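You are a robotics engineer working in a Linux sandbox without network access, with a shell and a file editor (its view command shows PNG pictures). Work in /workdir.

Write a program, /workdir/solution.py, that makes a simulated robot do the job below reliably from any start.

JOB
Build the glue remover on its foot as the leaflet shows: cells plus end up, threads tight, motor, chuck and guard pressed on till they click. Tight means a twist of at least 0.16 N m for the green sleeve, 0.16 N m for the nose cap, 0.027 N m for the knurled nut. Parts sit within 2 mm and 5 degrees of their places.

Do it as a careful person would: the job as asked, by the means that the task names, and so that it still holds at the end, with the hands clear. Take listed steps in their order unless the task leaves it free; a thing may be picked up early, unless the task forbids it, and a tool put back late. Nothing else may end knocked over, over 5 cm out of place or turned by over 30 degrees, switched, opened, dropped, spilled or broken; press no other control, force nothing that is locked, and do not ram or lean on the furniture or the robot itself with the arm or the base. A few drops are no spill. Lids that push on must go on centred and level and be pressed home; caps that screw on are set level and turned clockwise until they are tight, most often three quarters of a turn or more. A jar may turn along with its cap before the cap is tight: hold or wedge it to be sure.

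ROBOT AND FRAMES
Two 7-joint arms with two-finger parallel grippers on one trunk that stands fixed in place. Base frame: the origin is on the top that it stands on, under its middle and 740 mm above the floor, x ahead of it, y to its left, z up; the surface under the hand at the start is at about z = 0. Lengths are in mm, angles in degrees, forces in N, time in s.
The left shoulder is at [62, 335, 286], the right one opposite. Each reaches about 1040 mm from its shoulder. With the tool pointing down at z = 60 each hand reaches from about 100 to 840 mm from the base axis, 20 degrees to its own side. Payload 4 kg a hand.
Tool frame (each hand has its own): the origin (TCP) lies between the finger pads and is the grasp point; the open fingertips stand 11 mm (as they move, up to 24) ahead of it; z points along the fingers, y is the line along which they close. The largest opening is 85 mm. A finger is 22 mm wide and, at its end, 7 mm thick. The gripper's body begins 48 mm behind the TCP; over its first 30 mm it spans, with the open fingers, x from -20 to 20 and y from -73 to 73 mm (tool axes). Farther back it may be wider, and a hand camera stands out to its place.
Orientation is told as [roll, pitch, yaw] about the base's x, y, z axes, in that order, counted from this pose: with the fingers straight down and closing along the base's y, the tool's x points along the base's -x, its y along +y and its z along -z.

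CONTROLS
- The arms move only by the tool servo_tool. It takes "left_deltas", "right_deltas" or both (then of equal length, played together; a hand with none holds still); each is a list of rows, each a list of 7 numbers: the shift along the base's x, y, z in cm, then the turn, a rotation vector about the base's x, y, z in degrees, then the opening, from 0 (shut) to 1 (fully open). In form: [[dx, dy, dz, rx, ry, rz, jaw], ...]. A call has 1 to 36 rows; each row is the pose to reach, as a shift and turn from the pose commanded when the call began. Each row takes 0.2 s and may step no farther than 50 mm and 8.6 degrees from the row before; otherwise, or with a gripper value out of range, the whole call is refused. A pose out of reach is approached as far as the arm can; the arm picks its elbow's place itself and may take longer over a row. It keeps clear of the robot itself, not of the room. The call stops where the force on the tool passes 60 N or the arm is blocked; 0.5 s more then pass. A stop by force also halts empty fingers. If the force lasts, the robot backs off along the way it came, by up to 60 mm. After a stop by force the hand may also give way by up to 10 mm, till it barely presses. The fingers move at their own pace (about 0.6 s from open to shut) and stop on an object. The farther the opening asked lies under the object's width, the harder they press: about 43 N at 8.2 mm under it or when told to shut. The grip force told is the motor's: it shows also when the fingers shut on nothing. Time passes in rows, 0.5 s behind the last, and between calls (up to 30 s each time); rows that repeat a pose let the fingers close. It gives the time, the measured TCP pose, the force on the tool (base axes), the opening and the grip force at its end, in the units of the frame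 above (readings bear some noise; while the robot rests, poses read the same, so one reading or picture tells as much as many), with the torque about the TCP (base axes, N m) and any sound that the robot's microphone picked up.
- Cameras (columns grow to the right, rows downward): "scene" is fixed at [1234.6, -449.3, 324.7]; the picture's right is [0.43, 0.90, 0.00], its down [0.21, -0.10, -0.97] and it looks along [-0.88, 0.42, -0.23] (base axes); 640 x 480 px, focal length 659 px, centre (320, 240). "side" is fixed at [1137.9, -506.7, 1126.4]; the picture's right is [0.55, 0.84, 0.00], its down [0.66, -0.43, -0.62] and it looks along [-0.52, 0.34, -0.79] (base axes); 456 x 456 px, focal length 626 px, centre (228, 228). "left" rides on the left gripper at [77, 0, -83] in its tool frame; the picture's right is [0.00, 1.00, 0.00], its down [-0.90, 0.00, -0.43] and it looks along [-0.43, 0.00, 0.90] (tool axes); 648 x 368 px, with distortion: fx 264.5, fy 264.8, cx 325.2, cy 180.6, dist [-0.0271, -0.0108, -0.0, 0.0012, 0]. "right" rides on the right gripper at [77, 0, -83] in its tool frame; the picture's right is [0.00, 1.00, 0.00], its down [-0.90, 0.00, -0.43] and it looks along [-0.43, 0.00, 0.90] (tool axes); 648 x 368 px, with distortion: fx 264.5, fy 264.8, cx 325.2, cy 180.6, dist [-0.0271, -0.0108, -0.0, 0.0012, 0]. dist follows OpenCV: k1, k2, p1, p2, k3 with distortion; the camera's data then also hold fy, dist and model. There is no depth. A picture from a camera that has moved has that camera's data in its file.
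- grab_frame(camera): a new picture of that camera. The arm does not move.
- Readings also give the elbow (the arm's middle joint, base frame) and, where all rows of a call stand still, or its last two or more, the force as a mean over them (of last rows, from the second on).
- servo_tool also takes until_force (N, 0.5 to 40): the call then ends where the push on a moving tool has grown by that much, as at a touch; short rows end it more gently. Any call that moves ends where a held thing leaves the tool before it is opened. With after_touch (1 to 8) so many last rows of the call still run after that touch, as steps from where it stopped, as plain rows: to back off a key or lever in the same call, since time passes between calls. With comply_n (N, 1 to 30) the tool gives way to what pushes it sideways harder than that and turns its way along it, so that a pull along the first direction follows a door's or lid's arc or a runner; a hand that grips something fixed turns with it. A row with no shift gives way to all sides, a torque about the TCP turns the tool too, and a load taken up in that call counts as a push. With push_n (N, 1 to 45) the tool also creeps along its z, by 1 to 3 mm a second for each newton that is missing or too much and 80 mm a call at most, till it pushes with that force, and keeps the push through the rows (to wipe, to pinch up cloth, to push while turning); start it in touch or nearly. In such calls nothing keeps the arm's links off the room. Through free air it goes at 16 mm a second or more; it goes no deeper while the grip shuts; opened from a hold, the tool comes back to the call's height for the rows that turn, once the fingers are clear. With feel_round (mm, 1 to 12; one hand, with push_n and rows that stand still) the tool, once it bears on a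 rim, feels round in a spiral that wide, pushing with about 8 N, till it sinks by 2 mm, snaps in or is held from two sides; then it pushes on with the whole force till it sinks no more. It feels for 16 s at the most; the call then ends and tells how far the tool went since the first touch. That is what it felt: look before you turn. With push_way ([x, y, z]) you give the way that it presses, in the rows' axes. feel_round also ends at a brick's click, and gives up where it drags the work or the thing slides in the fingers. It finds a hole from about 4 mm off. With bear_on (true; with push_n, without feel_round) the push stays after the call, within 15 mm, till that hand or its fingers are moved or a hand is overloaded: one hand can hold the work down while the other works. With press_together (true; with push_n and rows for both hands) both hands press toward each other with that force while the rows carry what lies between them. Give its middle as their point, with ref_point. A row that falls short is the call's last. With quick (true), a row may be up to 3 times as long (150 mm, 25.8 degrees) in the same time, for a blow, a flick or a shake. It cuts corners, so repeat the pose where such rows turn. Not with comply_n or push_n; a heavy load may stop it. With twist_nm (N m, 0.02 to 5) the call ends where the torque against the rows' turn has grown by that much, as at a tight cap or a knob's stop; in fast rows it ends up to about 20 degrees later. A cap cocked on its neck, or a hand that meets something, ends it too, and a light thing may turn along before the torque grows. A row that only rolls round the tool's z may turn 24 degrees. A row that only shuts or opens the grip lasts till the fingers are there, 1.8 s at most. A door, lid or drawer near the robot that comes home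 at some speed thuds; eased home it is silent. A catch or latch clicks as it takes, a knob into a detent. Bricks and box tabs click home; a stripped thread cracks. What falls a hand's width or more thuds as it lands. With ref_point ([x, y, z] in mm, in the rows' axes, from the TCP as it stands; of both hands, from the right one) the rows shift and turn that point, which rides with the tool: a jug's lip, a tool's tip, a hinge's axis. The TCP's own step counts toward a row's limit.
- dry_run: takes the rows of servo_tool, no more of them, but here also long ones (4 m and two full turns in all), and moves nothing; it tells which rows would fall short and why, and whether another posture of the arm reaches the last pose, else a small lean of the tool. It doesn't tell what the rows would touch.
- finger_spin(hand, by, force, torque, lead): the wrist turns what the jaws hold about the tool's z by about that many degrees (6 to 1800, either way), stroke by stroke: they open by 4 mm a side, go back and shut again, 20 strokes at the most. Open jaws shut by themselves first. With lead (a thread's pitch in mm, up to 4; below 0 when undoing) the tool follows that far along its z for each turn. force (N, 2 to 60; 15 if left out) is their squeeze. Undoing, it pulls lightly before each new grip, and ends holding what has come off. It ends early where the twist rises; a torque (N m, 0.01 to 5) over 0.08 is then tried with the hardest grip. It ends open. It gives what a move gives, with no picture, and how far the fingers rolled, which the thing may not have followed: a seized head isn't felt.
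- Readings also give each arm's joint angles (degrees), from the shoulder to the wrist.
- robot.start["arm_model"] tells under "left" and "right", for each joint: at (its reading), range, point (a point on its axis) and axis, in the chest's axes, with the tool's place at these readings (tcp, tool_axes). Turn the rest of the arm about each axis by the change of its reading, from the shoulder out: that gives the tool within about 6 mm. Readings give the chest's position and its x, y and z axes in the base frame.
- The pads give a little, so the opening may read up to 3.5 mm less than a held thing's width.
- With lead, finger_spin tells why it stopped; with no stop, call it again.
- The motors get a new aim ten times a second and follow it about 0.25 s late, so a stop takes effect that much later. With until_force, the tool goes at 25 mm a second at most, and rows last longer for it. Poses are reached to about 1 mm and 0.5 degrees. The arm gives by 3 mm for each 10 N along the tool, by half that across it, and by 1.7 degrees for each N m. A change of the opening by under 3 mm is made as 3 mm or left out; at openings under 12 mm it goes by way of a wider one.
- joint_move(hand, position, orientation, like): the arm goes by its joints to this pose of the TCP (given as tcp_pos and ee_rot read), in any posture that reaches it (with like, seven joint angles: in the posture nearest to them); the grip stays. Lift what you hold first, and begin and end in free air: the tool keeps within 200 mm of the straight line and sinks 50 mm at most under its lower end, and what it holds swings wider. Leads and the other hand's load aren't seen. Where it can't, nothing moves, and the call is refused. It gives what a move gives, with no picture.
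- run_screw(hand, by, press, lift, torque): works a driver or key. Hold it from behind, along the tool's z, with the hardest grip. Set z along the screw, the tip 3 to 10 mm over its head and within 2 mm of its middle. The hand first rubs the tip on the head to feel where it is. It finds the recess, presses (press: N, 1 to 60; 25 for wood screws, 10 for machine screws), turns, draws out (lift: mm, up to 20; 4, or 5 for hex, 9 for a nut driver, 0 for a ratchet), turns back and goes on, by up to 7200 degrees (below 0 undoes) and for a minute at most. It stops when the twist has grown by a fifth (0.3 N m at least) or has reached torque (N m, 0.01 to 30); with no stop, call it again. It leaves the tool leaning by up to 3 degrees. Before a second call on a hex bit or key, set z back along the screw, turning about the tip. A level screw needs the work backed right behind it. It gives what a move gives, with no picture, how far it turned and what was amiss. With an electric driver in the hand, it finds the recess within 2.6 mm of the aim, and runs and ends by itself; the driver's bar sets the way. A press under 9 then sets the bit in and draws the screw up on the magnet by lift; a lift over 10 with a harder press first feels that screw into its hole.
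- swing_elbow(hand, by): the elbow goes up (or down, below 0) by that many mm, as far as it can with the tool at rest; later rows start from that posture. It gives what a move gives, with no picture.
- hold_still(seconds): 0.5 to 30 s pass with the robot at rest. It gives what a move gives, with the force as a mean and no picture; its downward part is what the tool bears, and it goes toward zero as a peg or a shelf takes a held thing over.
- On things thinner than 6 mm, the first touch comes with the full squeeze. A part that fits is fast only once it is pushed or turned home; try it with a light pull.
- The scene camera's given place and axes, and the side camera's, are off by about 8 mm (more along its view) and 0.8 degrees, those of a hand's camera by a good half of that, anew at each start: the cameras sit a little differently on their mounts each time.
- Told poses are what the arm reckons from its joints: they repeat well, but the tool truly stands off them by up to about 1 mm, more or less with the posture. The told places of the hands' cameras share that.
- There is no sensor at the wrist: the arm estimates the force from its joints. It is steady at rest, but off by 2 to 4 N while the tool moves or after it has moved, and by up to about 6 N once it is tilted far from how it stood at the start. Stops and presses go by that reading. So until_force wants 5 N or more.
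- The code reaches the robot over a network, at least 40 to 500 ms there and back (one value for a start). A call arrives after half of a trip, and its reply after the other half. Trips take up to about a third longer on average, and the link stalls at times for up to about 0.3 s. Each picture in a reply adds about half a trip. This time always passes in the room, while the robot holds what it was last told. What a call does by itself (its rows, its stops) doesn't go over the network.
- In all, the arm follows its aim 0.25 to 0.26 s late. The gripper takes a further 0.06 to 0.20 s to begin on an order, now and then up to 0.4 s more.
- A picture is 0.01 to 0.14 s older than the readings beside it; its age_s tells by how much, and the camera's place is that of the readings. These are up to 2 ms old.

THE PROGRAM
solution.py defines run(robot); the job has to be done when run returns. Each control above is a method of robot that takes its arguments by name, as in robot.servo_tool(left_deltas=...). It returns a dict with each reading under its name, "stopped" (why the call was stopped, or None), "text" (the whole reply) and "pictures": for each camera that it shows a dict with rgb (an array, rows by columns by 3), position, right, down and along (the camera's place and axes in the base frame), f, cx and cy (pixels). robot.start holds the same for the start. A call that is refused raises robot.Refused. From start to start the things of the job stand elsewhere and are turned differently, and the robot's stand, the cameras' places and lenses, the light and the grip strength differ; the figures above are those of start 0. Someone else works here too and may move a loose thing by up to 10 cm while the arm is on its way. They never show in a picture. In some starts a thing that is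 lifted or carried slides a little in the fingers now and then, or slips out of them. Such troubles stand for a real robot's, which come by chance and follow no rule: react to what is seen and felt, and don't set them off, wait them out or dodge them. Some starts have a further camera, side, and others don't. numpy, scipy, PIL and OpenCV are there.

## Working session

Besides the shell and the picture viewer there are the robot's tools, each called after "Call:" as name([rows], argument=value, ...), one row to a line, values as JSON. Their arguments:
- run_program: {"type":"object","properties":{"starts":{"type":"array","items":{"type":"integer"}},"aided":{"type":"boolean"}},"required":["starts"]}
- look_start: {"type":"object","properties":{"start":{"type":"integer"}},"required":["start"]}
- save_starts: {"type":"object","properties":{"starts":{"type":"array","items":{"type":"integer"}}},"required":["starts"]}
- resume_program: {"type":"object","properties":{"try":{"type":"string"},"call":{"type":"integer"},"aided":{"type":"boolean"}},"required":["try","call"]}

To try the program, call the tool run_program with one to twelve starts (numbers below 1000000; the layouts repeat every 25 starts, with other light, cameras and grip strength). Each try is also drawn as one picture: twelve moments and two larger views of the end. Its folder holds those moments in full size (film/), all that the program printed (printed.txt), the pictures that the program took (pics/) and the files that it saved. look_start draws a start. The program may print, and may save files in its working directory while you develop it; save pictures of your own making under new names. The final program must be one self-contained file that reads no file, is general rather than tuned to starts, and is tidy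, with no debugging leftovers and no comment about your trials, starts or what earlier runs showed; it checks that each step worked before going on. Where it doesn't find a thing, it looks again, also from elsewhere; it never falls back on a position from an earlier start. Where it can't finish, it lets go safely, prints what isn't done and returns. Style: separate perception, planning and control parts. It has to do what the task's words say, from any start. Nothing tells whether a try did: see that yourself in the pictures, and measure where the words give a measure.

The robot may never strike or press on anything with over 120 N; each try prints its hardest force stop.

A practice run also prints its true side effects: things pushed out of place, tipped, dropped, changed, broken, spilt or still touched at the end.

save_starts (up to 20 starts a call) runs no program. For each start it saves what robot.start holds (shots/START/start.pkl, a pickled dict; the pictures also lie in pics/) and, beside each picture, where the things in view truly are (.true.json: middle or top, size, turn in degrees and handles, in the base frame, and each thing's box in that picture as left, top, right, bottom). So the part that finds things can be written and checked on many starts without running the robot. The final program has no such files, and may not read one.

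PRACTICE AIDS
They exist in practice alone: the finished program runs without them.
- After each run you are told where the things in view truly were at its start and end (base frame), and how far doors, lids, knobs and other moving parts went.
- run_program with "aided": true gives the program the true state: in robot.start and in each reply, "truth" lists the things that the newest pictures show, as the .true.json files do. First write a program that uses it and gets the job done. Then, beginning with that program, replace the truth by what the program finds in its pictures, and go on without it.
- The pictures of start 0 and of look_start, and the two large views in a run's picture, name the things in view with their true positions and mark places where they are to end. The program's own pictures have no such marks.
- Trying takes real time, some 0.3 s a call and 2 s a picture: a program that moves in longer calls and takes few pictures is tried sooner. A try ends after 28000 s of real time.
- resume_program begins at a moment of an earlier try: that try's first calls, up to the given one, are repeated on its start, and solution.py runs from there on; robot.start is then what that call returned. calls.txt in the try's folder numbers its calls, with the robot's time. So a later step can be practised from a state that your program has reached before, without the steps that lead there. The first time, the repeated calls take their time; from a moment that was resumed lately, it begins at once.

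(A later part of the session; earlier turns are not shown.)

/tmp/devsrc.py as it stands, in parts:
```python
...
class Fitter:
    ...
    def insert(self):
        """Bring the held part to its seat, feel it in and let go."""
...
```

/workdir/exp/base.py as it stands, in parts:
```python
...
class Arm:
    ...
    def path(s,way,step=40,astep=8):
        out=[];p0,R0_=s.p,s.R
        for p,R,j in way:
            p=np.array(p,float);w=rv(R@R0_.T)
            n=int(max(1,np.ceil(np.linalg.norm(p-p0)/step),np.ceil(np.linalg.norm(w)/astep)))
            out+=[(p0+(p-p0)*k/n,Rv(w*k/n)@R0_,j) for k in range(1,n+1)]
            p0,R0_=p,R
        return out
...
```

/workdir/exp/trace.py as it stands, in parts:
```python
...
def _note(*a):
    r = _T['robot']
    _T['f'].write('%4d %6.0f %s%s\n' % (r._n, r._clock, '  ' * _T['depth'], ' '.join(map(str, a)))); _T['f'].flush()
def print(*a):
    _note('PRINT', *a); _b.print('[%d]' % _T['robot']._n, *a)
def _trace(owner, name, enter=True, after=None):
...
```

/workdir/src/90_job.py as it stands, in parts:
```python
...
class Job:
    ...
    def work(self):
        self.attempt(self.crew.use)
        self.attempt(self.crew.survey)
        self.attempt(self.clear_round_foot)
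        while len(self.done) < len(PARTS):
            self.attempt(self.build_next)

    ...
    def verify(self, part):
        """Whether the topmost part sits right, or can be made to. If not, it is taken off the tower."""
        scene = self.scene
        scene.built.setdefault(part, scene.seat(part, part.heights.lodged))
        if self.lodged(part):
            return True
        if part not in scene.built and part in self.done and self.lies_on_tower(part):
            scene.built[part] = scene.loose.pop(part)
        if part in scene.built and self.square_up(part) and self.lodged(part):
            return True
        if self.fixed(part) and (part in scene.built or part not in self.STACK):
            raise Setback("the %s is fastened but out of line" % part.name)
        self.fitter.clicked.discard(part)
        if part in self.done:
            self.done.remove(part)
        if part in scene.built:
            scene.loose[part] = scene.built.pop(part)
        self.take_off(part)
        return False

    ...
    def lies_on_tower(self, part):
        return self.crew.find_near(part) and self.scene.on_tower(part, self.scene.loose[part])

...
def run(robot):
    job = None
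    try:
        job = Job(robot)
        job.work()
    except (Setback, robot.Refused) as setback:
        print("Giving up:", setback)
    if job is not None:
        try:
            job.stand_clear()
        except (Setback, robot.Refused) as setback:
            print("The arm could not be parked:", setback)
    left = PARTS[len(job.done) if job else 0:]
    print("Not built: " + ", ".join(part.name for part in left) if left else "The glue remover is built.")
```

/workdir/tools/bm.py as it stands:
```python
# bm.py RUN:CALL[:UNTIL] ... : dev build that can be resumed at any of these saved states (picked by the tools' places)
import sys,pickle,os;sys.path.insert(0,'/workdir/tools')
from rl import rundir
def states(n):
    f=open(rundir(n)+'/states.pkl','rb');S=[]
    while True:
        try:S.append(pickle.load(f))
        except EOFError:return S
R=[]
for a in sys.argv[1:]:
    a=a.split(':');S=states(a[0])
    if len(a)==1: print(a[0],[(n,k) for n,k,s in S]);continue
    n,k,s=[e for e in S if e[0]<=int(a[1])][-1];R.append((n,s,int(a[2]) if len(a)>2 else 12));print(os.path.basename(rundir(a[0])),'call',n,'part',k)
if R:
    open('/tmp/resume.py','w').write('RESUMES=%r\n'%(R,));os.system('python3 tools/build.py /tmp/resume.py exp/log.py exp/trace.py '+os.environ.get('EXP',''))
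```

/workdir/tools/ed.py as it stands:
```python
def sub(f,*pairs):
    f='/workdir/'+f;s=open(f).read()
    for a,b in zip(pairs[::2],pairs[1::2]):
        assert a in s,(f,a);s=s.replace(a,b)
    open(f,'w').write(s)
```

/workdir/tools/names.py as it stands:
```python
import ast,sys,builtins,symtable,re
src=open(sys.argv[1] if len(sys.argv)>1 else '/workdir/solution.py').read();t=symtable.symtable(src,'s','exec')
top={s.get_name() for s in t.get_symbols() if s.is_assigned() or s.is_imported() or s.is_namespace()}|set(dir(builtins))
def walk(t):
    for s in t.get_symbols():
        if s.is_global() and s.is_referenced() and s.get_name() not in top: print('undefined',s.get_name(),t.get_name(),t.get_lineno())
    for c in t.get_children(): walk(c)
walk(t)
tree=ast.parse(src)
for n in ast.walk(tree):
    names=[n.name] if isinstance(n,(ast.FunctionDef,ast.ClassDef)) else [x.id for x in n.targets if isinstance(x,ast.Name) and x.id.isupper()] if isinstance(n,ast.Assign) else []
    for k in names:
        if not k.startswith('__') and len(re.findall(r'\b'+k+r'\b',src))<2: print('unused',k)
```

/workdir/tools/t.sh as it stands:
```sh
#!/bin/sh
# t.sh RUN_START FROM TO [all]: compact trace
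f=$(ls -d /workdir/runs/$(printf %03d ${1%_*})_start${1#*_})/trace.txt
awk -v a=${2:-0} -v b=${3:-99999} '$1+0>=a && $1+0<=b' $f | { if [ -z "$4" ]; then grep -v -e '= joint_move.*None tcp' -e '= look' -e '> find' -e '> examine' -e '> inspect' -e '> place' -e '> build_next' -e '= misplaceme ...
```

Call:
resume_program(try="064_start170", call=186)

```text
start 170: the program ran to its end; ended at 640 s after 92 calls; force stops 0; side effects: none; picture: runs/070_start170/film.png
truly, at the start (base frame, mm): purple cell middle [625.0, -233.0, 18.0], turned -119.0 degrees; purple cell middle [497.0, 75.0, 18.0], turned 35.0 degrees; contact bridge middle [446.0, -137.0, 8.0], turned -67.0 degrees; round board middle [590.0, -67.0, 27.0], turned -1.0 degrees; motor cup middle [291.0, -7.0, 8.0], turned 15.0 degrees; steel rod middle [750.0, -69.0, 28.0], turned -1.0 degrees; silver motor middle [550.0, -186.0, 14.0], turned -110.0 degrees; green sleeve middle [236.0, 110.0, 23.0], turned 71.0 degrees; nose cap middle [331.0, 61.0, 10.0], turned -86.0 degrees; brass chuck middle [809.0, 80.0, 6.0], turned -5.0 degrees; knurled nut middle [537.0, 50.0, 6.0], turned -90.0 degrees; rod guard middle [846.0, 88.0, 10.0], turned -35.0 degrees; leaflet middle [440.0, 306.0, 133.0], turned 5.0 degrees; parts block middle [665.0, -68.0, 13.0], turned -1.0 degrees
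truly, at the end (base frame, mm): purple cell middle [510.0, -35.0, 36.0], turned -71.0 degrees; purple cell middle [491.0, -35.0, 36.0], turned 29.0 degrees; contact bridge middle [500.0, -35.0, 57.0], turned 0.0 degrees; round board middle [501.0, -34.0, 59.0], turned 0.0 degrees; motor cup middle [500.0, -35.0, 66.0], turned 0.0 degrees; steel rod middle [750.0, -69.0, 28.0], turned -1.0 degrees; silver motor middle [500.0, -35.0, 95.0], turned -77.0 degrees; green sleeve middle [236.0, 110.0, 23.0], turned 71.0 degrees; nose cap middle [331.0, 61.0, 10.0], turned -86.0 degrees; brass chuck middle [809.0, 80.0, 6.0], turned -5.0 degrees; knurled nut middle [537.0, 50.0, 6.0], turned -90.0 degrees; rod guard middle [846.0, 88.0, 10.0], turned -35.0 degrees
[203] Setback: the right arm was stopped on its way: stopped (right hand): the held thing left the tool; the commanded pose is now the measured one
[204] While putting a part away: the motor slipped out of the fingers
[278] Not built: green sleeve, nose cap, brass chuck, steel rod, knurled nut, rod guard
clock 640 calls 278 cpu 25
```

```bash
cd /workdir && W=170 tools/t.sh 69_168 233 262 | head -70; W=190 tools/t.sh 70_170 235 278 | head -70
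```

```text
 233 0 ===== round board
 233 0 > review()
 233 0 > verify(contact bridge)
 233 0 > sits(contact bridge,49,1.60)
 239 548 = measure(contact bridge,[2],[49.0,51.5]) -> (0.64,(314.3,149.9,49.2)/ax[0.01,-0.003,1.0]/y-88.9) 
 239 548 < inspect -> True (0.1,-0.2,48.9)/ax[0.003,0.01,1.0]/y0.8 [1.9s]
 239 548 < sits -> True [1.9s]
 239 548 < verify -> True [1.9s]
 245 562 = search(round board,[2],(289.5,232.4,0.3)/up/y77.1,0.33) -> 0.72 (289.5,232.7,0.3)/up/y77.2 
 245 562 = identify(round board,[2],(289.5,232.7,0.3)/up/y77.2) -> (0.72,(289.5,232.7,0.3)/up/y77.2,0.21) [2.9s]
 245 562 < examine -> True (289.5,232.7,0.3)/up/y77.2 [5.6s]
 245 562 = plan_toward_seat(round board,[2],0.60,False) False 
 245 562 > make_room(round board)
 245 562 = plan_stand([12],60,[2],40) -> (5,[67.49,51.18,-0.04,67.67,0.03,61.16,-7.54]) 
 245 562 = plan_stand([12],60,[2],40) -> (5,[67.49,51.18,-0.04,67.67,0.03,61.16,-7.54]) 
 247 574 = play([3],0) tcp(289.2,228.2,88.7) F[0.2,1.9,-0.6] w0.0 
 248 577 = play([11],uf=9) tcp(289.3,227.8,34.2) F[0.4,1.4,-0.3] w0.0 
 249 580 = play([14],uf=5) -> TOUCH11 tcp(289.8,228.3,28.5) F[0.6,2.0,0.4] w0.0 
 250 581 = play([2]) tcp(289.9,228.6,28.5) F[0.5,2.2,2.7] w0.0 
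 251 584 = play([12],uf=14) tcp(289.7,251.8,28.5) F[0.9,0.5,4.1] w0.0 
 252 587 = play([8]) tcp(289.4,251.6,67.1) F[0.1,2.0,-1.2] w0.0 
 253 589 = play([3],85.00) tcp(289.4,251.7,67.2) F[0.2,2.3,-1.1] w84.8 
 258 600 = search(round board,[2],(289.6,250.6,0.3)/up/y77.2,0.33) -> 0.30 None 
 258 600 = identify(round board,[2],(289.6,250.6,0.3)/up/y77.2) -> (0.30,(289.7,256.5,0.3)/up/y-102.8,0.02) [5.4s]
 260 611 = search(round board,[3],(289.7,256.5,0.3)/up/y-102.8,0.33) -> 0.25 None 
 260 611 = identify(round board,[3],(289.7,256.5,0.3)/up/y-102.8) -> (0.16,(289.7,256.4,4.5)/ax[0.0,-0.0,-1.0]/y-102.8,0.07) [6.0s]
 260 611 = rule_out(round board,(289.7,256.5,0.3)/up/y-102.8) 
 260 611 = search(round board,[1]) -> 0.51 (352.1,274.2,0.3)/up/y-95.8 
 262 622 = search(round board,[2],(352.1,274.2,0.3)/up/y-95.8,0.33) -> 0.69 (352.3,273.7,0.3)/up/y-104.6 
 262 622 = identify(round board,[2],(352.3,273.7,0.3)/up/y-104.6) -> (0.68,(352.3,273.7,0.3)/up/y75.4,0.17) [1.6s]
 262 622 < examine -> True (352.3,273.7,0.3)/up/y75.4 [18.6s]
 262 622 = plan_toward_seat(round board,[2],0.60,False) True 
 262 622 > take(round board,Carry(1.78 right w24.0 open[38.0,38.0] grasp(0.0,0.0,25.5)/ax[0.0,0.0,-1.0]/y-90.0 goal(314.4,149.9,60.8)/up/y91.1 above[64,62,0,45,0,73,-79] 
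 235 550 = fit_held(motor,(-27.0,0.1,16.8)/ax[1.0,0.007,-0.003]/y49.8) -> (-27.0,0.1,16.8)/ax[1.0,0.007,-0.003]/y49.8 
 236 553 = play([4],uf=9) tcp(483.2,-34.2,105.0) F[3.0,2.5,2.0] w27.4 
 236 553 > _feel_in((499.9,-35.1,67.1)/up/y0.3)
 237 554 = play([2]) tcp(483.2,-34.2,105.3) F[2.9,2.5,2.0] w27.4 
 238 555 = play([2]) tcp(482.9,-35.3,105.1) F[2.7,1.9,1.8] w27.4 
 239 556 = play([2]) tcp(482.9,-35.3,105.2) F[2.8,1.8,1.8] w27.4 
 240 560 = play([16],uf=6) -> TOUCH16 tcp(483.0,-35.3,94.3) F[2.9,2.3,3.3] w27.4 
 241 562 = play([6],push_n=9.80) tcp(483.7,-34.7,94.1) F[1.1,1.0,8.7] w27.4 
 241 562 < _feel_in -> True 
 242 566 = play([6],30.20) tcp(483.7,-34.7,94.4) F[2.2,1.3,0.8] w30.0 
 243 567 = play([3],41.70) tcp(483.7,-34.7,94.4) F[2.2,1.2,0.7] w42.2 
 244 570 = play([5]) tcp(483.0,-35.0,119.6) F[1.7,4.0,-0.1] w42.2 
 244 570 > sits(motor,67,3.70)
 245 571 = play([3]) tcp(482.4,-35.6,154.8) F[2.1,2.1,0.5] w42.2 
 246 573 = play([3],85.00) tcp(482.4,-35.5,154.4) F[2.1,2.1,0.5] w85.1 
 252 590 = measure(motor,[2],[66.0,68.5,71.0]) -> (0.50,(501.0,-34.9,68.1)/ax[-0.005,0.004,1.0]/y0.3) 
 252 590 < inspect -> True (0.4,-0.4,67.8)/ax[-0.005,0.004,1.0]/y0.0 [1.9s]
 252 590 < sits -> True [1.9s]
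 252 590 > click(motor)
 252 590 > _stand_over(motor,37.60,14.00,14.00,40)
 252 590 = plan_stand([12],49.55,[2],40) -> (7,[33.63,36.07,0.01,79.9,-0.01,64.02,-3.65]) 
 255 598 = play([3],14.00) tcp(501.5,-35.2,178.3) F[2.1,3.1,1.0] w13.7 
 257 601 = play([10],uf=9) tcp(501.4,-34.6,133.3) F[1.5,-1.0,-1.3] w13.7 
 257 601 < _stand_over -> (501.4,-34.6,128.7)/ax[0.0,0.0,-1.0]/y30.0 
 258 603 = play([12],uf=5) -> TOUCH9 tcp(502.0,-34.3,129.8) F[2.0,0.3,-0.1] w13.7 
 259 605 = play([3]) tcp(501.4,-34.8,129.5) F[2.9,1.1,2.0] w13.7 
 260 606 = play([3]) tcp(501.8,-34.4,129.4) F[1.7,0.4,5.7] w13.7 
 261 607 = play([3]) tcp(501.7,-34.4,129.3) F[2.1,0.2,8.6] w13.7 
 262 609 = play([3]) tcp(501.8,-34.2,129.2) F[1.4,-0.2,11.9] w13.7 
 263 610 = play([3]) tcp(501.8,-34.3,129.1) F[1.2,0.0,14.8] w13.7 
 264 611 = play([3]) tcp(502.0,-34.3,129.0) F[1.0,-0.1,16.5] w13.7 
 265 613 = play([3]) tcp(502.0,-34.0,128.9) F[1.0,-0.7,19.5] w13.7 
 266 614 = play([3]) tcp(502.1,-33.9,128.9) F[0.6,-0.6,22.4] w13.7 
 267 615 = play([3]) tcp(502.2,-34.1,129.0) F[0.3,-0.3,25.3] w14.1 
 268 617 = play([3]) tcp(502.0,-33.9,128.8) F[0.3,-1.0,28.1] w14.1 
 269 618 = play([3]) tcp(501.9,-34.0,127.8) F[0.8,0.0,30.3] w14.1 snap 
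 270 620 = play([9]) tcp(501.0,-35.1,159.0) F[3.5,2.5,0.1] w13.7 
 270 620 < click -> 31.60 
 270 620 > sits(motor,66,2.50)
 271 623 = play([3],85.00) tcp(501.1,-35.0,158.5) F[3.4,2.4,0.2] w85.1 
 272 624 = play([3]) tcp(501.2,-34.6,193.6) F[3.8,1.2,1.5] w85.1 
 276 633 = measure(motor,[2],[66.0,68.5,71.0]) -> (0.47,(500.7,-34.8,66.8)/ax[0.004,0.01,1.0]/y0.3) 
 276 633 < inspect -> True (0.0,-0.3,66.5)/ax[0.004,0.01,1.0]/y-0.0 
 276 633 < sits -> True 
 276 633 > stand_clear()
 276 633 > recover()
 277 636 = play([3],85.00) tcp(486.9,-52.4,190.6) F[2.0,0.8,-1.7] w85.1 
 278 640 PRINT Not built: green sleeve,nose cap,brass chuck,steel rod,knurled nut,rod guard
```

Call:
resume_program(try="064_start170", call=222)

```text
start 170: the program ran to its end; ended at 2580 s after 543 calls; force stops 0; side effects: none; picture: runs/071_start170/film.png
truly, at the start (base frame, mm): purple cell middle [625.0, -233.0, 18.0], turned -119.0 degrees; purple cell middle [497.0, 75.0, 18.0], turned 35.0 degrees; contact bridge middle [446.0, -137.0, 8.0], turned -67.0 degrees; round board middle [590.0, -67.0, 27.0], turned -1.0 degrees; motor cup middle [291.0, -7.0, 8.0], turned 15.0 degrees; steel rod middle [750.0, -69.0, 28.0], turned -1.0 degrees; silver motor middle [550.0, -186.0, 14.0], turned -110.0 degrees; green sleeve middle [236.0, 110.0, 23.0], turned 71.0 degrees; nose cap middle [331.0, 61.0, 10.0], turned -86.0 degrees; brass chuck middle [809.0, 80.0, 6.0], turned -5.0 degrees; knurled nut middle [537.0, 50.0, 6.0], turned -90.0 degrees; rod guard middle [846.0, 88.0, 10.0], turned -35.0 degrees; leaflet middle [440.0, 306.0, 133.0], turned 5.0 degrees; parts block middle [665.0, -68.0, 13.0], turned -1.0 degrees
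truly, at the end (base frame, mm): purple cell middle [510.0, -35.0, 36.0], turned -70.0 degrees; purple cell middle [491.0, -35.0, 36.0], turned 29.0 degrees; contact bridge middle [555.0, 19.0, 13.0], turned -4.0 degrees; round board middle [553.0, 16.0, 8.0], turned 0.0 degrees; motor cup middle [527.0, 34.0, 19.0], turned -113.0 degrees; steel rod middle [750.0, -69.0, 28.0], turned -1.0 degrees; silver motor middle [494.0, 50.0, 14.0], turned 177.0 degrees; green sleeve middle [236.0, 110.0, 23.0], turned 71.0 degrees; nose cap middle [331.0, 61.0, 10.0], turned -86.0 degrees; brass chuck middle [809.0, 80.0, 6.0], turned -5.0 degrees; knurled nut middle [540.0, 57.0, 6.0], turned -92.0 degrees; rod guard middle [846.0, 88.0, 10.0], turned -35.0 degrees
pped on its way down: stopped in row 8 (right hand): the force on the tool changed by as much as was asked; the commanded pose now lies on the row's line, as far along as the tool got
[406] Setback: the hand was stopped on its way down: stopped in row 8 (right hand): the force on the tool changed by as much as was asked; the commanded pose now lies on the row's line, as far along as the tool got
[460] Setback: the hand was stopped on its way down: stopped in row 8 (right hand): the force on the tool changed by as much as was asked; the commanded pose now lies on the row's line, as far along as the tool got
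[487] Setback: the fingers met something above the contact bridge
[513] Setback: the fingers met something above the contact bridge
[537] Setback: the hand was stopped on its way down: stopped in row 8 (right hand): the force on the tool changed by as much as was asked; the commanded pose now lies on the row's line, as far along as the tool got
[563] Setback: the fingers met something above the contact bridge
[587] Setback: the hand was stopped on its way down: stopped in row 8 (right hand): the force on the tool changed by as much as was asked; the commanded pose now lies on the row's line, as far along as the tool got
[611] Setback: the hand was stopped on its way down: stopped in row 8 (right hand): the force on the tool changed by as much as was asked; the commanded pose now lies on the row's line, as far along as the tool got
[635] Setback: the hand was stopped on its way down: stopped in row 8 (right hand): the force on the tool changed by as much as was asked; the commanded pose now lies on the row's line, as far along as the tool got
[659] Setback: the hand was stopped on its way down: stopped in row 8 (right hand): the force on the tool changed by as much as was asked; the commanded pose now lies on the row's line, as far along as the tool got
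[683] Setback: the hand was stopped on its way down: stopped in row 8 (right hand): the force on the tool changed by as much as was asked; the commanded pose now lies on the row's line, as far along as the tool got
[709] Setback: the fingers met something above the contact bridge
[735] Setback: the fingers met something above the contact bridge
[761] Setback: the fingers met something above the contact bridge
[762] Giving up: too many setbacks
[765] Not built: contact bridge, round board, motor cup, motor, green sleeve, nose cap, brass chuck, steel rod, knurled nut, rod guard
clock 2580 calls 765 cpu 1021
```

```bash
cd /workdir
W=200 tools/t.sh 71_170 222 410 | grep -v "play(\|plan_stand\|search(" | head -70
```

```text
 222 0 ===== motor
 222 0 > review()
 222 0 > verify(motor)
 222 0 > sits(motor,67,3.70)
 226 525 = measure(motor,[2],[66.0,68.5,71.0]) -> (0.01,(501.7,-34.5,65.0)/ax[-0.015,-0.011,1.0]/y0.2) 
 228 531 = measure(motor,[3],[66.0,68.5,71.0,73.5,76.0]) -> (0.02,(500.5,-34.6,76.9)/ax[0.012,0.011,1.0]/y0.3) 
 230 537 = measure(motor,[4],[66.0,68.5,71.0,73.5,76.0]) -> (0.03,(501.8,-34.3,77.4)/ax[-0.038,-0.019,0.999]/y0.2) 
 230 537 < inspect -> False [4.3s]
 230 537 < sits -> False [4.3s]
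 230 537 > take_off(motor)
 230 537 < examine -> False None 
 237 557 = identify(motor,[2],(493.4,21.8,14.1)/ax[0.04,0.999,0.0]/y86.1) -> (0.47,(493.4,21.8,14.1)/ax[0.04,0.999,0.0]/y87.7,0.22) [4.5s]
 237 557 < examine -> True (493.4,21.8,14.1)/ax[0.04,0.999,0.0]/y87.7 [10.5s]
 237 557 < verify -> False [17.9s]
 237 557 > verify(motor cup)
 237 557 > sits(motor cup,58.60,1.60)
 242 575 = measure(motor cup,[2],[58.6,61.1]) -> (0.00,(501.4,-33.6,57.8)/ax[0.0,-0.053,0.999]/y-2.4) 
 244 581 = measure(motor cup,[3],[58.6,61.1,63.6]) -> (0.00,(501.6,-34.1,57.7)/ax[0.025,0.014,1.0]/y-2.7) 
 246 587 = measure(motor cup,[4],[58.6,61.1,63.6]) -> (0.00,(501.5,-34.3,57.9)/ax[0.019,0.012,1.0]/y0.1) 
 246 587 < inspect -> False [5.2s]
 246 587 < sits -> False [5.2s]
 246 587 < examine -> False None 
 253 604 = identify(motor cup,[2],(532.0,21.4,19.7)/ax[-0.945,0.327,0.0]/y159.4) -> (0.20,(532.0,21.2,19.7)/ax[-0.931,0.365,0.0]/y147.1,0.02) [11.0s]
 256 624 = identify(motor cup,[3],(532.0,21.2,19.7)/ax[-0.931,0.365,0.0]/y147.1) -> (0.23,(532.4,20.7,19.7)/ax[-0.935,0.354,0.0]/y177.2,0.02) [13.7s]
 259 645 = identify(motor cup,[4],(532.4,20.7,19.7)/ax[-0.935,0.354,0.0]/y177.2) -> (0.31,(532.2,20.6,19.7)/ax[-0.937,0.349,0.0]/y159.3,0.08) [13.7s]
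 259 645 < examine -> True (532.2,20.6,19.7)/ax[-0.937,0.349,0.0]/y159.3 [49.3s]
 259 645 > take_off(motor cup)
 264 672 = identify(motor cup,[2],(532.3,20.4,19.7)/ax[-0.936,0.352,0.0]/y160.2) -> (0.34,(532.3,20.4,19.7)/ax[-0.935,0.355,0.0]/y163.2,0.03) [9.0s]
 268 694 = identify(motor cup,[3],(532.3,20.4,19.7)/ax[-0.935,0.355,0.0]/y163.2) -> (0.28,(532.2,21.0,19.7)/ax[-0.936,0.352,0.0]/y169.0,0.03) [14.0s]
 271 717 = identify(motor cup,[4],(532.2,21.0,19.7)/ax[-0.936,0.352,0.0]/y169.0) -> (0.30,(532.3,20.6,19.7)/ax[-0.938,0.345,0.0]/y159.7,0.08) [12.8s]
 271 717 < examine -> True (532.3,20.6,19.7)/ax[-0.938,0.345,0.0]/y159.7 [48.8s]
 271 717 < verify -> False [107.2s]
 271 717 > verify(round board)
 271 717 > sits(round board,57,1.60)
 275 743 = measure(round board,[2],[57.0,59.5,62.0]) -> (0.01,(501.9,-34.7,58.5)/ax[-0.034,0.014,0.999]/y4.5) 
 277 748 = measure(round board,[3],[57.0,59.5,62.0,64.5,67.0]) -> (0.03,(501.9,-33.9,68.4)/ax[0.014,-0.041,0.999]/y2.3) 
 279 762 = measure(round board,[4],[57.0,59.5,62.0,64.5,67.0]) -> (0.03,(501.1,-33.9,62.0)/ax[-0.041,0.03,0.999]/y1.3) 
 279 762 < inspect -> False [5.8s]
 279 762 < sits -> False [5.8s]
 279 762 < examine -> False None 
 289 792 = identify(round board,[2],(558.7,26.1,0.3)/up/y12.6) -> (0.22,(558.7,23.4,22.4)/ax[-0.338,-0.567,-0.751]/y-126.5,0.05) [9.1s]
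 292 809 = identify(round board,[3],(558.7,23.4,22.4)/ax[-0.338,-0.567,-0.751]/y-126.5) -> (0.24,(558.8,23.5,20.1)/ax[-0.347,-0.511,-0.787]/y56.2,0.09) [12.2s]
 295 829 = identify(round board,[4],(558.8,23.5,20.1)/ax[-0.347,-0.511,-0.787]/y56.2) -> (0.26,(558.8,23.7,19.8)/ax[-0.347,-0.511,-0.786]/y133.8,0.08) [10.7s]
 295 829 = rule_out(round board,(558.8,23.5,20.1)/ax[-0.347,-0.511,-0.787]/y56.2) 
 295 829 < examine -> False None [40.2s]
 301 856 = identify(round board,[2],(558.7,26.1,0.3)/up/y12.6) -> (0.14,(557.2,19.8,9.7)/ax[-0.038,-0.105,-0.994]/y-159.8,0.06) [8.0s]
 301 856 = rule_out(round board,(558.7,26.1,0.3)/up/y12.6) 
 301 856 < examine -> False None [11.8s]
 307 878 = identify(round board,[2],(501.1,-34.3,66.8)/up/y0.5) -> (0.18,(483.4,-9.3,79.6)/ax[0.011,-0.984,-0.179]/y172.7,0.04) [5.9s]
 307 878 = rule_out(round board,(501.1,-34.3,66.8)/up/y0.5) 
 307 878 < examine -> False None [8.3s]
 307 878 > take_off(round board)
 307 878 < examine -> False None 
 316 914 = identify(round board,[2],(501.1,-34.3,66.8)/up/y0.5) -> (0.04,(508.7,-51.0,56.1)/ax[0.88,-0.459,-0.119]/y157.0,0.00) [5.5s]
 316 914 = rule_out(round board,(501.1,-34.3,66.8)/up/y0.5) 
 316 914 < examine -> False None [7.1s]
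 316 914 < verify -> False [85.1s]
 316 914 > verify(contact bridge)
 316 914 > sits(contact bridge,49,1.60)
 320 928 = measure(contact bridge,[2],[49.0,51.5]) -> (0.05,(501.6,-34.0,52.1)/ax[-0.131,-0.002,0.991]/y-4.4) 
 322 934 = measure(contact bridge,[3],[49.0,51.5,54.0]) -> (0.05,(500.0,-33.8,54.8)/ax[0.024,-0.064,0.998]/y-0.8) 
 324 940 = measure(contact bridge,[4],[49.0,51.5,54.0]) -> (0.05,(500.2,-33.8,54.9)/ax[0.019,-0.067,0.998]/y-1.2) 
 324 940 < inspect -> False [4.2s]
 324 940 < sits -> False [4.2s]
 324 940 < examine -> False None 
 331 956 = identify(contact bridge,[2],(559.1,22.7,0.3)/up/y0.2) -> (0.54,(558.7,23.5,20.1)/ax[-0.354,-0.469,-0.809]/y-3.8,0.26) [5.2s]
 334 969 = identify(contact bridge,[3],(558.7,23.5,20.1)/ax[-0.354,-0.469,-0.809]/y-3.8) -> (0.52,(558.6,23.5,19.4)/ax[-0.354,-0.475,-0.806]/y-3.8,0.20) [12.7s]
 334 969 < examine -> True (558.6,23.5,19.4)/ax[-0.354,-0.475,-0.806]/y-3.8 [24.6s]
 334 969 > take_off(contact bridge)
 341 999 = identify(contact bridge,[2],(558.2,22.0,15.5)/ax[-0.324,-0.219,-0.921]/y34.0) -> (0.53,(558.4,23.2,19.5)/ax[-0.35,-0.47,-0.81]/y-3.9,0.23) [5.4s]
```

```bash
cd /workdir && python3 - <<'E'
import sys;sys.path.insert(0,'tools')
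from ed import sub
sub('src/90_job.py','''        job.work()
    except (Setback, robot.Refused) as setback:
        print("Giving up:", setback)
''','''        job.work()
    except Exception as error:  # whatever went wrong, the hand has to let go safely
        print("Giving up: %s: %s" % (type(error).__name__, error))
''','''        if part not in scene.built and part in self.done and self.lies_on_tower(part):
            scene.built[part] = scene.loose.pop(part)
        if part in scene.built''','''        if part not in scene.built and part in self.done and part in self.STACK and self.lies_on_tower(part):
            scene.built[part] = scene.loose.pop(part)
        if part in scene.built''')
sub('exp/trace.py',"""    _note('PRINT', *a); _b.print""","""    if str(a[0]).startswith('Giving up'): _note(_tb.format_exc())
    _note('PRINT', *a); _b.print""")
E
python3 tools/bm.py 064_161:749; python3 tools/names.py; W=190 tools/t.sh 64_161 749 830 | head -90
```

```text
3095 lines
064_start161 call 749 part 11
undefined experiment lambda 3090
 749 1979 = play([3],0) tcp(716.4,-96.9,85.6) F[-0.8,-2.6,-0.6] w0.0 
 749 1979 PRINT Setback: the rod guard slipped out of the fingers
 749 1979 > recover()
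 749 1979 ===== rod guard
 749 1979 > review()
 749 1979 < examine -> False None 
 750 1981 = play([3],85.00) tcp(716.4,-96.8,85.7) F[-0.8,-2.5,-0.7] w85.2 
 752 1985 = search(rod guard,[1]) -> 0.71 (712.4,-92.0,11.0)/ax[0.182,-0.983,0.0]/y-82.9 
 757 2002 = search(rod guard,[2],(712.4,-92.0,11.0)/ax[0.182,-0.983,0.0]/y-82.9,0.33) -> 0.60 (726.1,-163.1,11.0)/ax[-0.178,0.984,-0.0]/y-81.7 
 757 2002 = identify(rod guard,[2],(726.1,-163.1,11.0)/ax[-0.178,0.984,-0.0]/y-81.7) -> (0.60,(726.1,-163.1,11.0)/ax[-0.179,0.984,-0.0]/y-79.7,0.10) 
 757 2002 < examine -> True (726.1,-163.1,11.0)/ax[-0.179,0.984,-0.0]/y-79.7 [3.6s]
 757 2002 = plan_toward_seat(rod guard,[2],0.60,True) True [3.5s]
 757 2002 > take(rod guard,Carry(3.35 right w21.4 open[35.4,35.4] grasp(-19.7,-0.0,55.3)/ax[0.978,0.0,-0.208]/y0.0 goal(398.5,-34.8,111.3)/up/y119.3 above[24,69,0,29,12,85,75] over[-14,51,-2
 760 2022 = play([3],35.40) tcp(716.5,-109.3,90.6) F[-1.6,-2.4,1.4] w35.6 
 761 2024 = play([8],uf=9) tcp(716.2,-108.6,52.4) F[-0.7,-1.9,2.5] w35.6 
 763 2027 = play([8],uf=7) tcp(716.2,-104.1,30.2) F[-1.3,-2.8,1.8] w35.6 
 764 2029 = play([3],0) tcp(716.3,-104.1,30.6) F[-1.0,-2.7,2.0] w20.4 
 765 2029 = fit_gripped(rod guard,(725.8,-158.9,10.7)/ax[-0.176,0.984,-0.0]/y-79.5,[0]) -> (-50.7,0.0,30.9)/ax[0.978,0.003,-0.209]/y0.5 
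 766 2031 = play([4]) tcp(716.0,-104.2,38.2) F[-0.7,-2.1,-0.4] w20.4 
 767 2033 = play([5]) tcp(715.8,-104.4,90.7) F[-1.9,-2.2,-0.5] w20.4 
 767 2033 < take held (-50.7,0.0,30.9)/ax[0.978,0.003,-0.209]/y0.5 planned (-50.0,0.0,30.7)/ax[0.978,0.0,-0.208]/y0.0 
 767 2033 > insert()
 772 2043 = play([2]) tcp(408.1,-52.7,252.4) F[2.7,5.5,0.1] w20.4 
 773 2043 = fit_held(rod guard,(-50.7,0.0,30.9)/ax[0.978,0.003,-0.209]/y0.5) -> (-50.7,0.0,30.9)/ax[0.978,0.003,-0.209]/y0.5 
 774 2046 = play([4],uf=9) tcp(408.1,-52.2,233.8) F[3.1,7.0,0.2] w20.4 
 774 2046 > _feel_in((398.4,-34.8,111.3)/up/y119.3)
 775 2050 = play([36],uf=6) -> TOUCH21 tcp(408.0,-51.5,199.3) F[3.8,6.3,-0.2] w20.4 
 776 2053 = play([6],push_n=8.20) tcp(408.3,-52.3,180.6) F[3.7,5.5,-0.7] w20.4 
 777 2057 = play([18],uf=6) -> TOUCH16 tcp(408.4,-52.4,169.4) F[3.1,4.8,1.9] w20.4 
 778 2059 = play([6],push_n=8.20) tcp(408.5,-52.3,169.1) F[3.4,4.0,7.2] w20.4 
 779 2076 = play([6],push_n=9.20,feel_round=2.50) tcp(410.5,-52.2,168.7) F[-2.6,4.6,5.0] w20.4 
 779 2076 > _draw_out(69.35)
 780 2077 = play([5]) tcp(411.6,-50.7,172.0) F[1.4,4.2,-2.6] w20.4 
 781 2079 = play([2]) tcp(410.8,-50.8,173.5) F[2.7,7.1,-0.2] w20.4 
 782 2080 = play([2]) tcp(409.6,-51.6,173.1) F[1.9,6.8,-0.6] w20.4 
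 783 2081 = play([2]) tcp(409.6,-51.6,173.1) F[1.7,6.8,-0.7] w20.4 
 784 2086 = play([21]) tcp(409.6,-51.9,236.1) F[2.6,3.8,-2.7] w20.4 pop 
 784 2086 < _feel_in -> False 
 785 2087 = play([3]) tcp(411.1,-52.7,249.5) F[3.2,6.2,-1.1] w20.4 thud,thud 
 786 2087 = fit_held(rod guard,(-50.7,0.0,30.9)/ax[0.978,0.003,-0.209]/y0.5) -> (-50.7,0.0,30.9)/ax[0.978,0.003,-0.209]/y0.5 
 787 2090 = play([4],uf=9) tcp(410.9,-52.5,231.0) F[3.3,6.0,0.1] w20.4 
 787 2090 > _feel_in((398.5,-34.8,111.3)/up/y119.3)
 788 2092 = play([2]) tcp(408.2,-51.9,231.6) F[3.4,5.6,-0.7] w20.4 
 789 2093 = play([2]) tcp(407.1,-52.1,231.4) F[2.3,5.6,0.2] w20.4 
 790 2094 = play([2]) tcp(407.1,-51.1,231.4) F[3.0,5.8,0.4] w20.4 
 791 2101 = play([34],uf=6) -> TOUCH33 tcp(406.6,-51.6,171.6) F[3.2,4.3,1.7] w20.4 
 792 2104 = play([6],push_n=8.40) tcp(406.7,-51.7,171.4) F[3.4,3.4,8.2] w20.4 
 793 2120 = play([6],push_n=9.40,feel_round=2.50) tcp(408.6,-56.8,168.3) F[4.0,7.7,8.9] w20.0 
 794 2122 = play([6],uf=6) -> TOUCH5 tcp(408.7,-56.4,168.6) F[3.5,5.7,2.0] w20.0 
 795 2124 = play([6],push_n=8.40) tcp(408.7,-56.5,168.4) F[4.5,7.0,7.6] w20.0 
 796 2141 = play([6],push_n=9.40,feel_round=2.50) tcp(409.6,-55.6,168.3) F[0.3,7.6,7.0] w19.6 
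 796 2141 > _draw_out(69.77)
 797 2143 = play([6]) tcp(411.7,-53.1,172.2) F[1.7,4.6,-1.1] w19.6 
 798 2144 = play([2]) tcp(409.4,-54.2,172.7) F[2.5,5.8,0.0] w19.6 
 799 2146 = play([2]) tcp(409.4,-55.3,172.5) F[1.8,6.4,0.0] w19.6 
 800 2147 = play([2]) tcp(409.0,-54.8,172.5) F[2.2,5.9,-0.7] w19.6 
 801 2152 = play([21]) tcp(408.3,-54.7,235.6) F[3.3,4.8,0.2] w19.6 
 801 2152 < _feel_in -> False 
 802 2153 = play([3]) tcp(409.3,-54.0,249.6) F[2.9,6.8,-1.4] w19.6 
 803 2153 = fit_held(rod guard,(-50.7,0.0,30.9)/ax[0.978,0.003,-0.209]/y0.5) -> (-52.0,0.1,32.0)/ax[0.988,0.005,-0.157]/y0.7 
 804 2156 = play([4],uf=9) tcp(410.1,-55.4,231.4) F[0.4,4.9,0.7] w19.6 
 804 2156 > _feel_in((397.7,-33.6,111.3)/up/y119.3)
 805 2158 = play([2]) tcp(409.1,-54.6,231.7) F[0.8,5.1,1.2] w19.6 
 806 2159 = play([2]) tcp(408.8,-53.5,231.6) F[1.2,4.5,-0.3] w19.6 
 807 2160 = play([2]) tcp(408.9,-53.5,231.6) F[1.3,4.5,-0.3] w19.6 
 808 2168 = play([34],uf=6) -> TOUCH34 tcp(408.8,-53.7,169.5) F[3.0,5.7,2.1] w19.6 
 809 2170 = play([6],push_n=7.70) tcp(408.9,-53.9,169.4) F[3.0,4.7,7.9] w19.6 
 810 2186 = play([6],push_n=8.70,feel_round=2.50) tcp(411.3,-58.3,166.8) F[4.0,9.2,7.3] w19.6 
 810 2186 < _feel_in -> True 
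 811 2189 = play([3],35.40) tcp(411.2,-58.2,166.9) F[3.2,5.8,-1.2] w35.6 
 812 2190 = play([5]) tcp(411.4,-59.7,193.7) F[3.3,4.8,-0.1] w35.6 
 812 2190 > sits(rod guard,111,2.00)
 813 2192 = play([3]) tcp(411.1,-59.9,228.2) F[2.7,5.2,-1.1] w35.6 
 814 2194 = play([3],85.00) tcp(411.2,-59.8,227.9) F[2.9,5.2,-1.2] w84.8 
 820 2208 = measure(rod guard,[2],[110.0,112.5,115.0]) -> (0.75,(398.7,-35.0,111.3)/ax[0.005,-0.0,1.0]/y-0.7) 
 820 2208 < inspect -> True (0.3,0.4,111.1)/ax[0.005,-0.0,1.0]/y0.0 [1.7s]
 820 2208 < sits -> True [1.7s]
 820 2208 > click(rod guard)
 820 2208 > _stand_over(rod guard,70.10,0.00,0.00,40)
 820 2208 = plan_stand([12],30.67,[2],40) -> (8,[40.88,22.69,0.05,91.4,-0.02,65.91,19.15]) 
 823 2215 = play([3],0.00) tcp(399.0,-35.3,235.8) F[-1.8,-0.2,1.3] w0.0 
 825 2218 = play([6],uf=9) tcp(399.2,-35.1,209.8) F[-1.8,-0.9,0.2] w0.0 
 826 2219 = play([2]) tcp(399.2,-35.0,210.1) F[-1.7,-0.7,0.3] w0.0 
 827 2220 = play([2]) tcp(398.2,-35.3,210.0) F[-0.8,-1.3,0.8] w0.0 
 828 2221 = play([2]) tcp(399.2,-35.1,210.0) F[-0.9,-1.5,-0.5] w0.0 
 828 2221 < _stand_over -> (398.8,-35.1,205.2)/ax[0.0,0.0,-1.0]/y60.0 
 829 2224 = play([12],uf=5) -> TOUCH9 tcp(399.3,-35.1,204.1) F[-1.8,-1.0,1.6] w0.0 
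 830 2225 = play([3]) tcp(399.0,-34.9,204.0) F[-0.4,-1.0,4.4] w0.0 
```

Call:
resume_program(try="064_start161", call=749)

```text
start 161: the program ran to its end; ended at 2280 s after 107 calls; force stops 0; side effects: none; picture: runs/072_start161/film.png
truly, at the start (base frame, mm): purple cell middle [320.0, -50.0, 18.0], turned -79.0 degrees; purple cell middle [219.0, -190.0, 18.0], turned -114.0 degrees; contact bridge middle [454.0, -132.0, 8.0], turned 110.0 degrees; round board middle [506.0, -47.0, 27.0], turned 1.0 degrees; motor cup middle [228.0, -2.0, 8.0], turned -6.0 degrees; steel rod middle [666.0, -42.0, 28.0], turned 1.0 degrees; silver motor middle [359.0, -92.0, 14.0], turned 1.0 degrees; green sleeve middle [314.0, -209.0, 23.0], turned -4.0 degrees; nose cap middle [507.0, -242.0, 10.0], turned 21.0 degrees; brass chuck middle [751.0, -34.0, 6.0], turned -48.0 degrees; knurled nut middle [360.0, 35.0, 6.0], turned 11.0 degrees; rod guard middle [742.0, -101.0, 10.0], turned -176.0 degrees; leaflet middle [415.0, 225.0, 133.0], turned 19.0 degrees; parts block middle [581.0, -45.0, 13.0], turned 1.0 degrees
truly, at the end (base frame, mm): purple cell middle [410.0, -35.0, 36.0], turned -66.0 degrees; purple cell middle [391.0, -35.0, 36.0], turned -163.0 degrees; contact bridge middle [400.0, -35.0, 57.0], turned 179.0 degrees; round board middle [471.0, -153.0, 2.0], turned -151.0 degrees; motor cup middle [399.0, -35.0, 65.0], turned -1.0 degrees; silver motor middle [399.0, -35.0, 94.0], turned -51.0 degrees; green sleeve middle [400.0, -35.0, 61.0], turned -60.0 degrees; nose cap middle [400.0, -35.0, 104.0], turned 13.0 degrees; brass chuck middle [399.0, -35.0, 125.0], turned -111.0 degrees; knurled nut middle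 [399.0, -35.0, 135.0], turned -46.0 degrees; rod guard middle [400.0, -35.0, 145.0], turned -99.0 degrees
[785] Setback: the rod guard has slid in the fingers and has to be taken anew
[856] The glue remover is built.
clock 2280 calls 856 cpu 33
```

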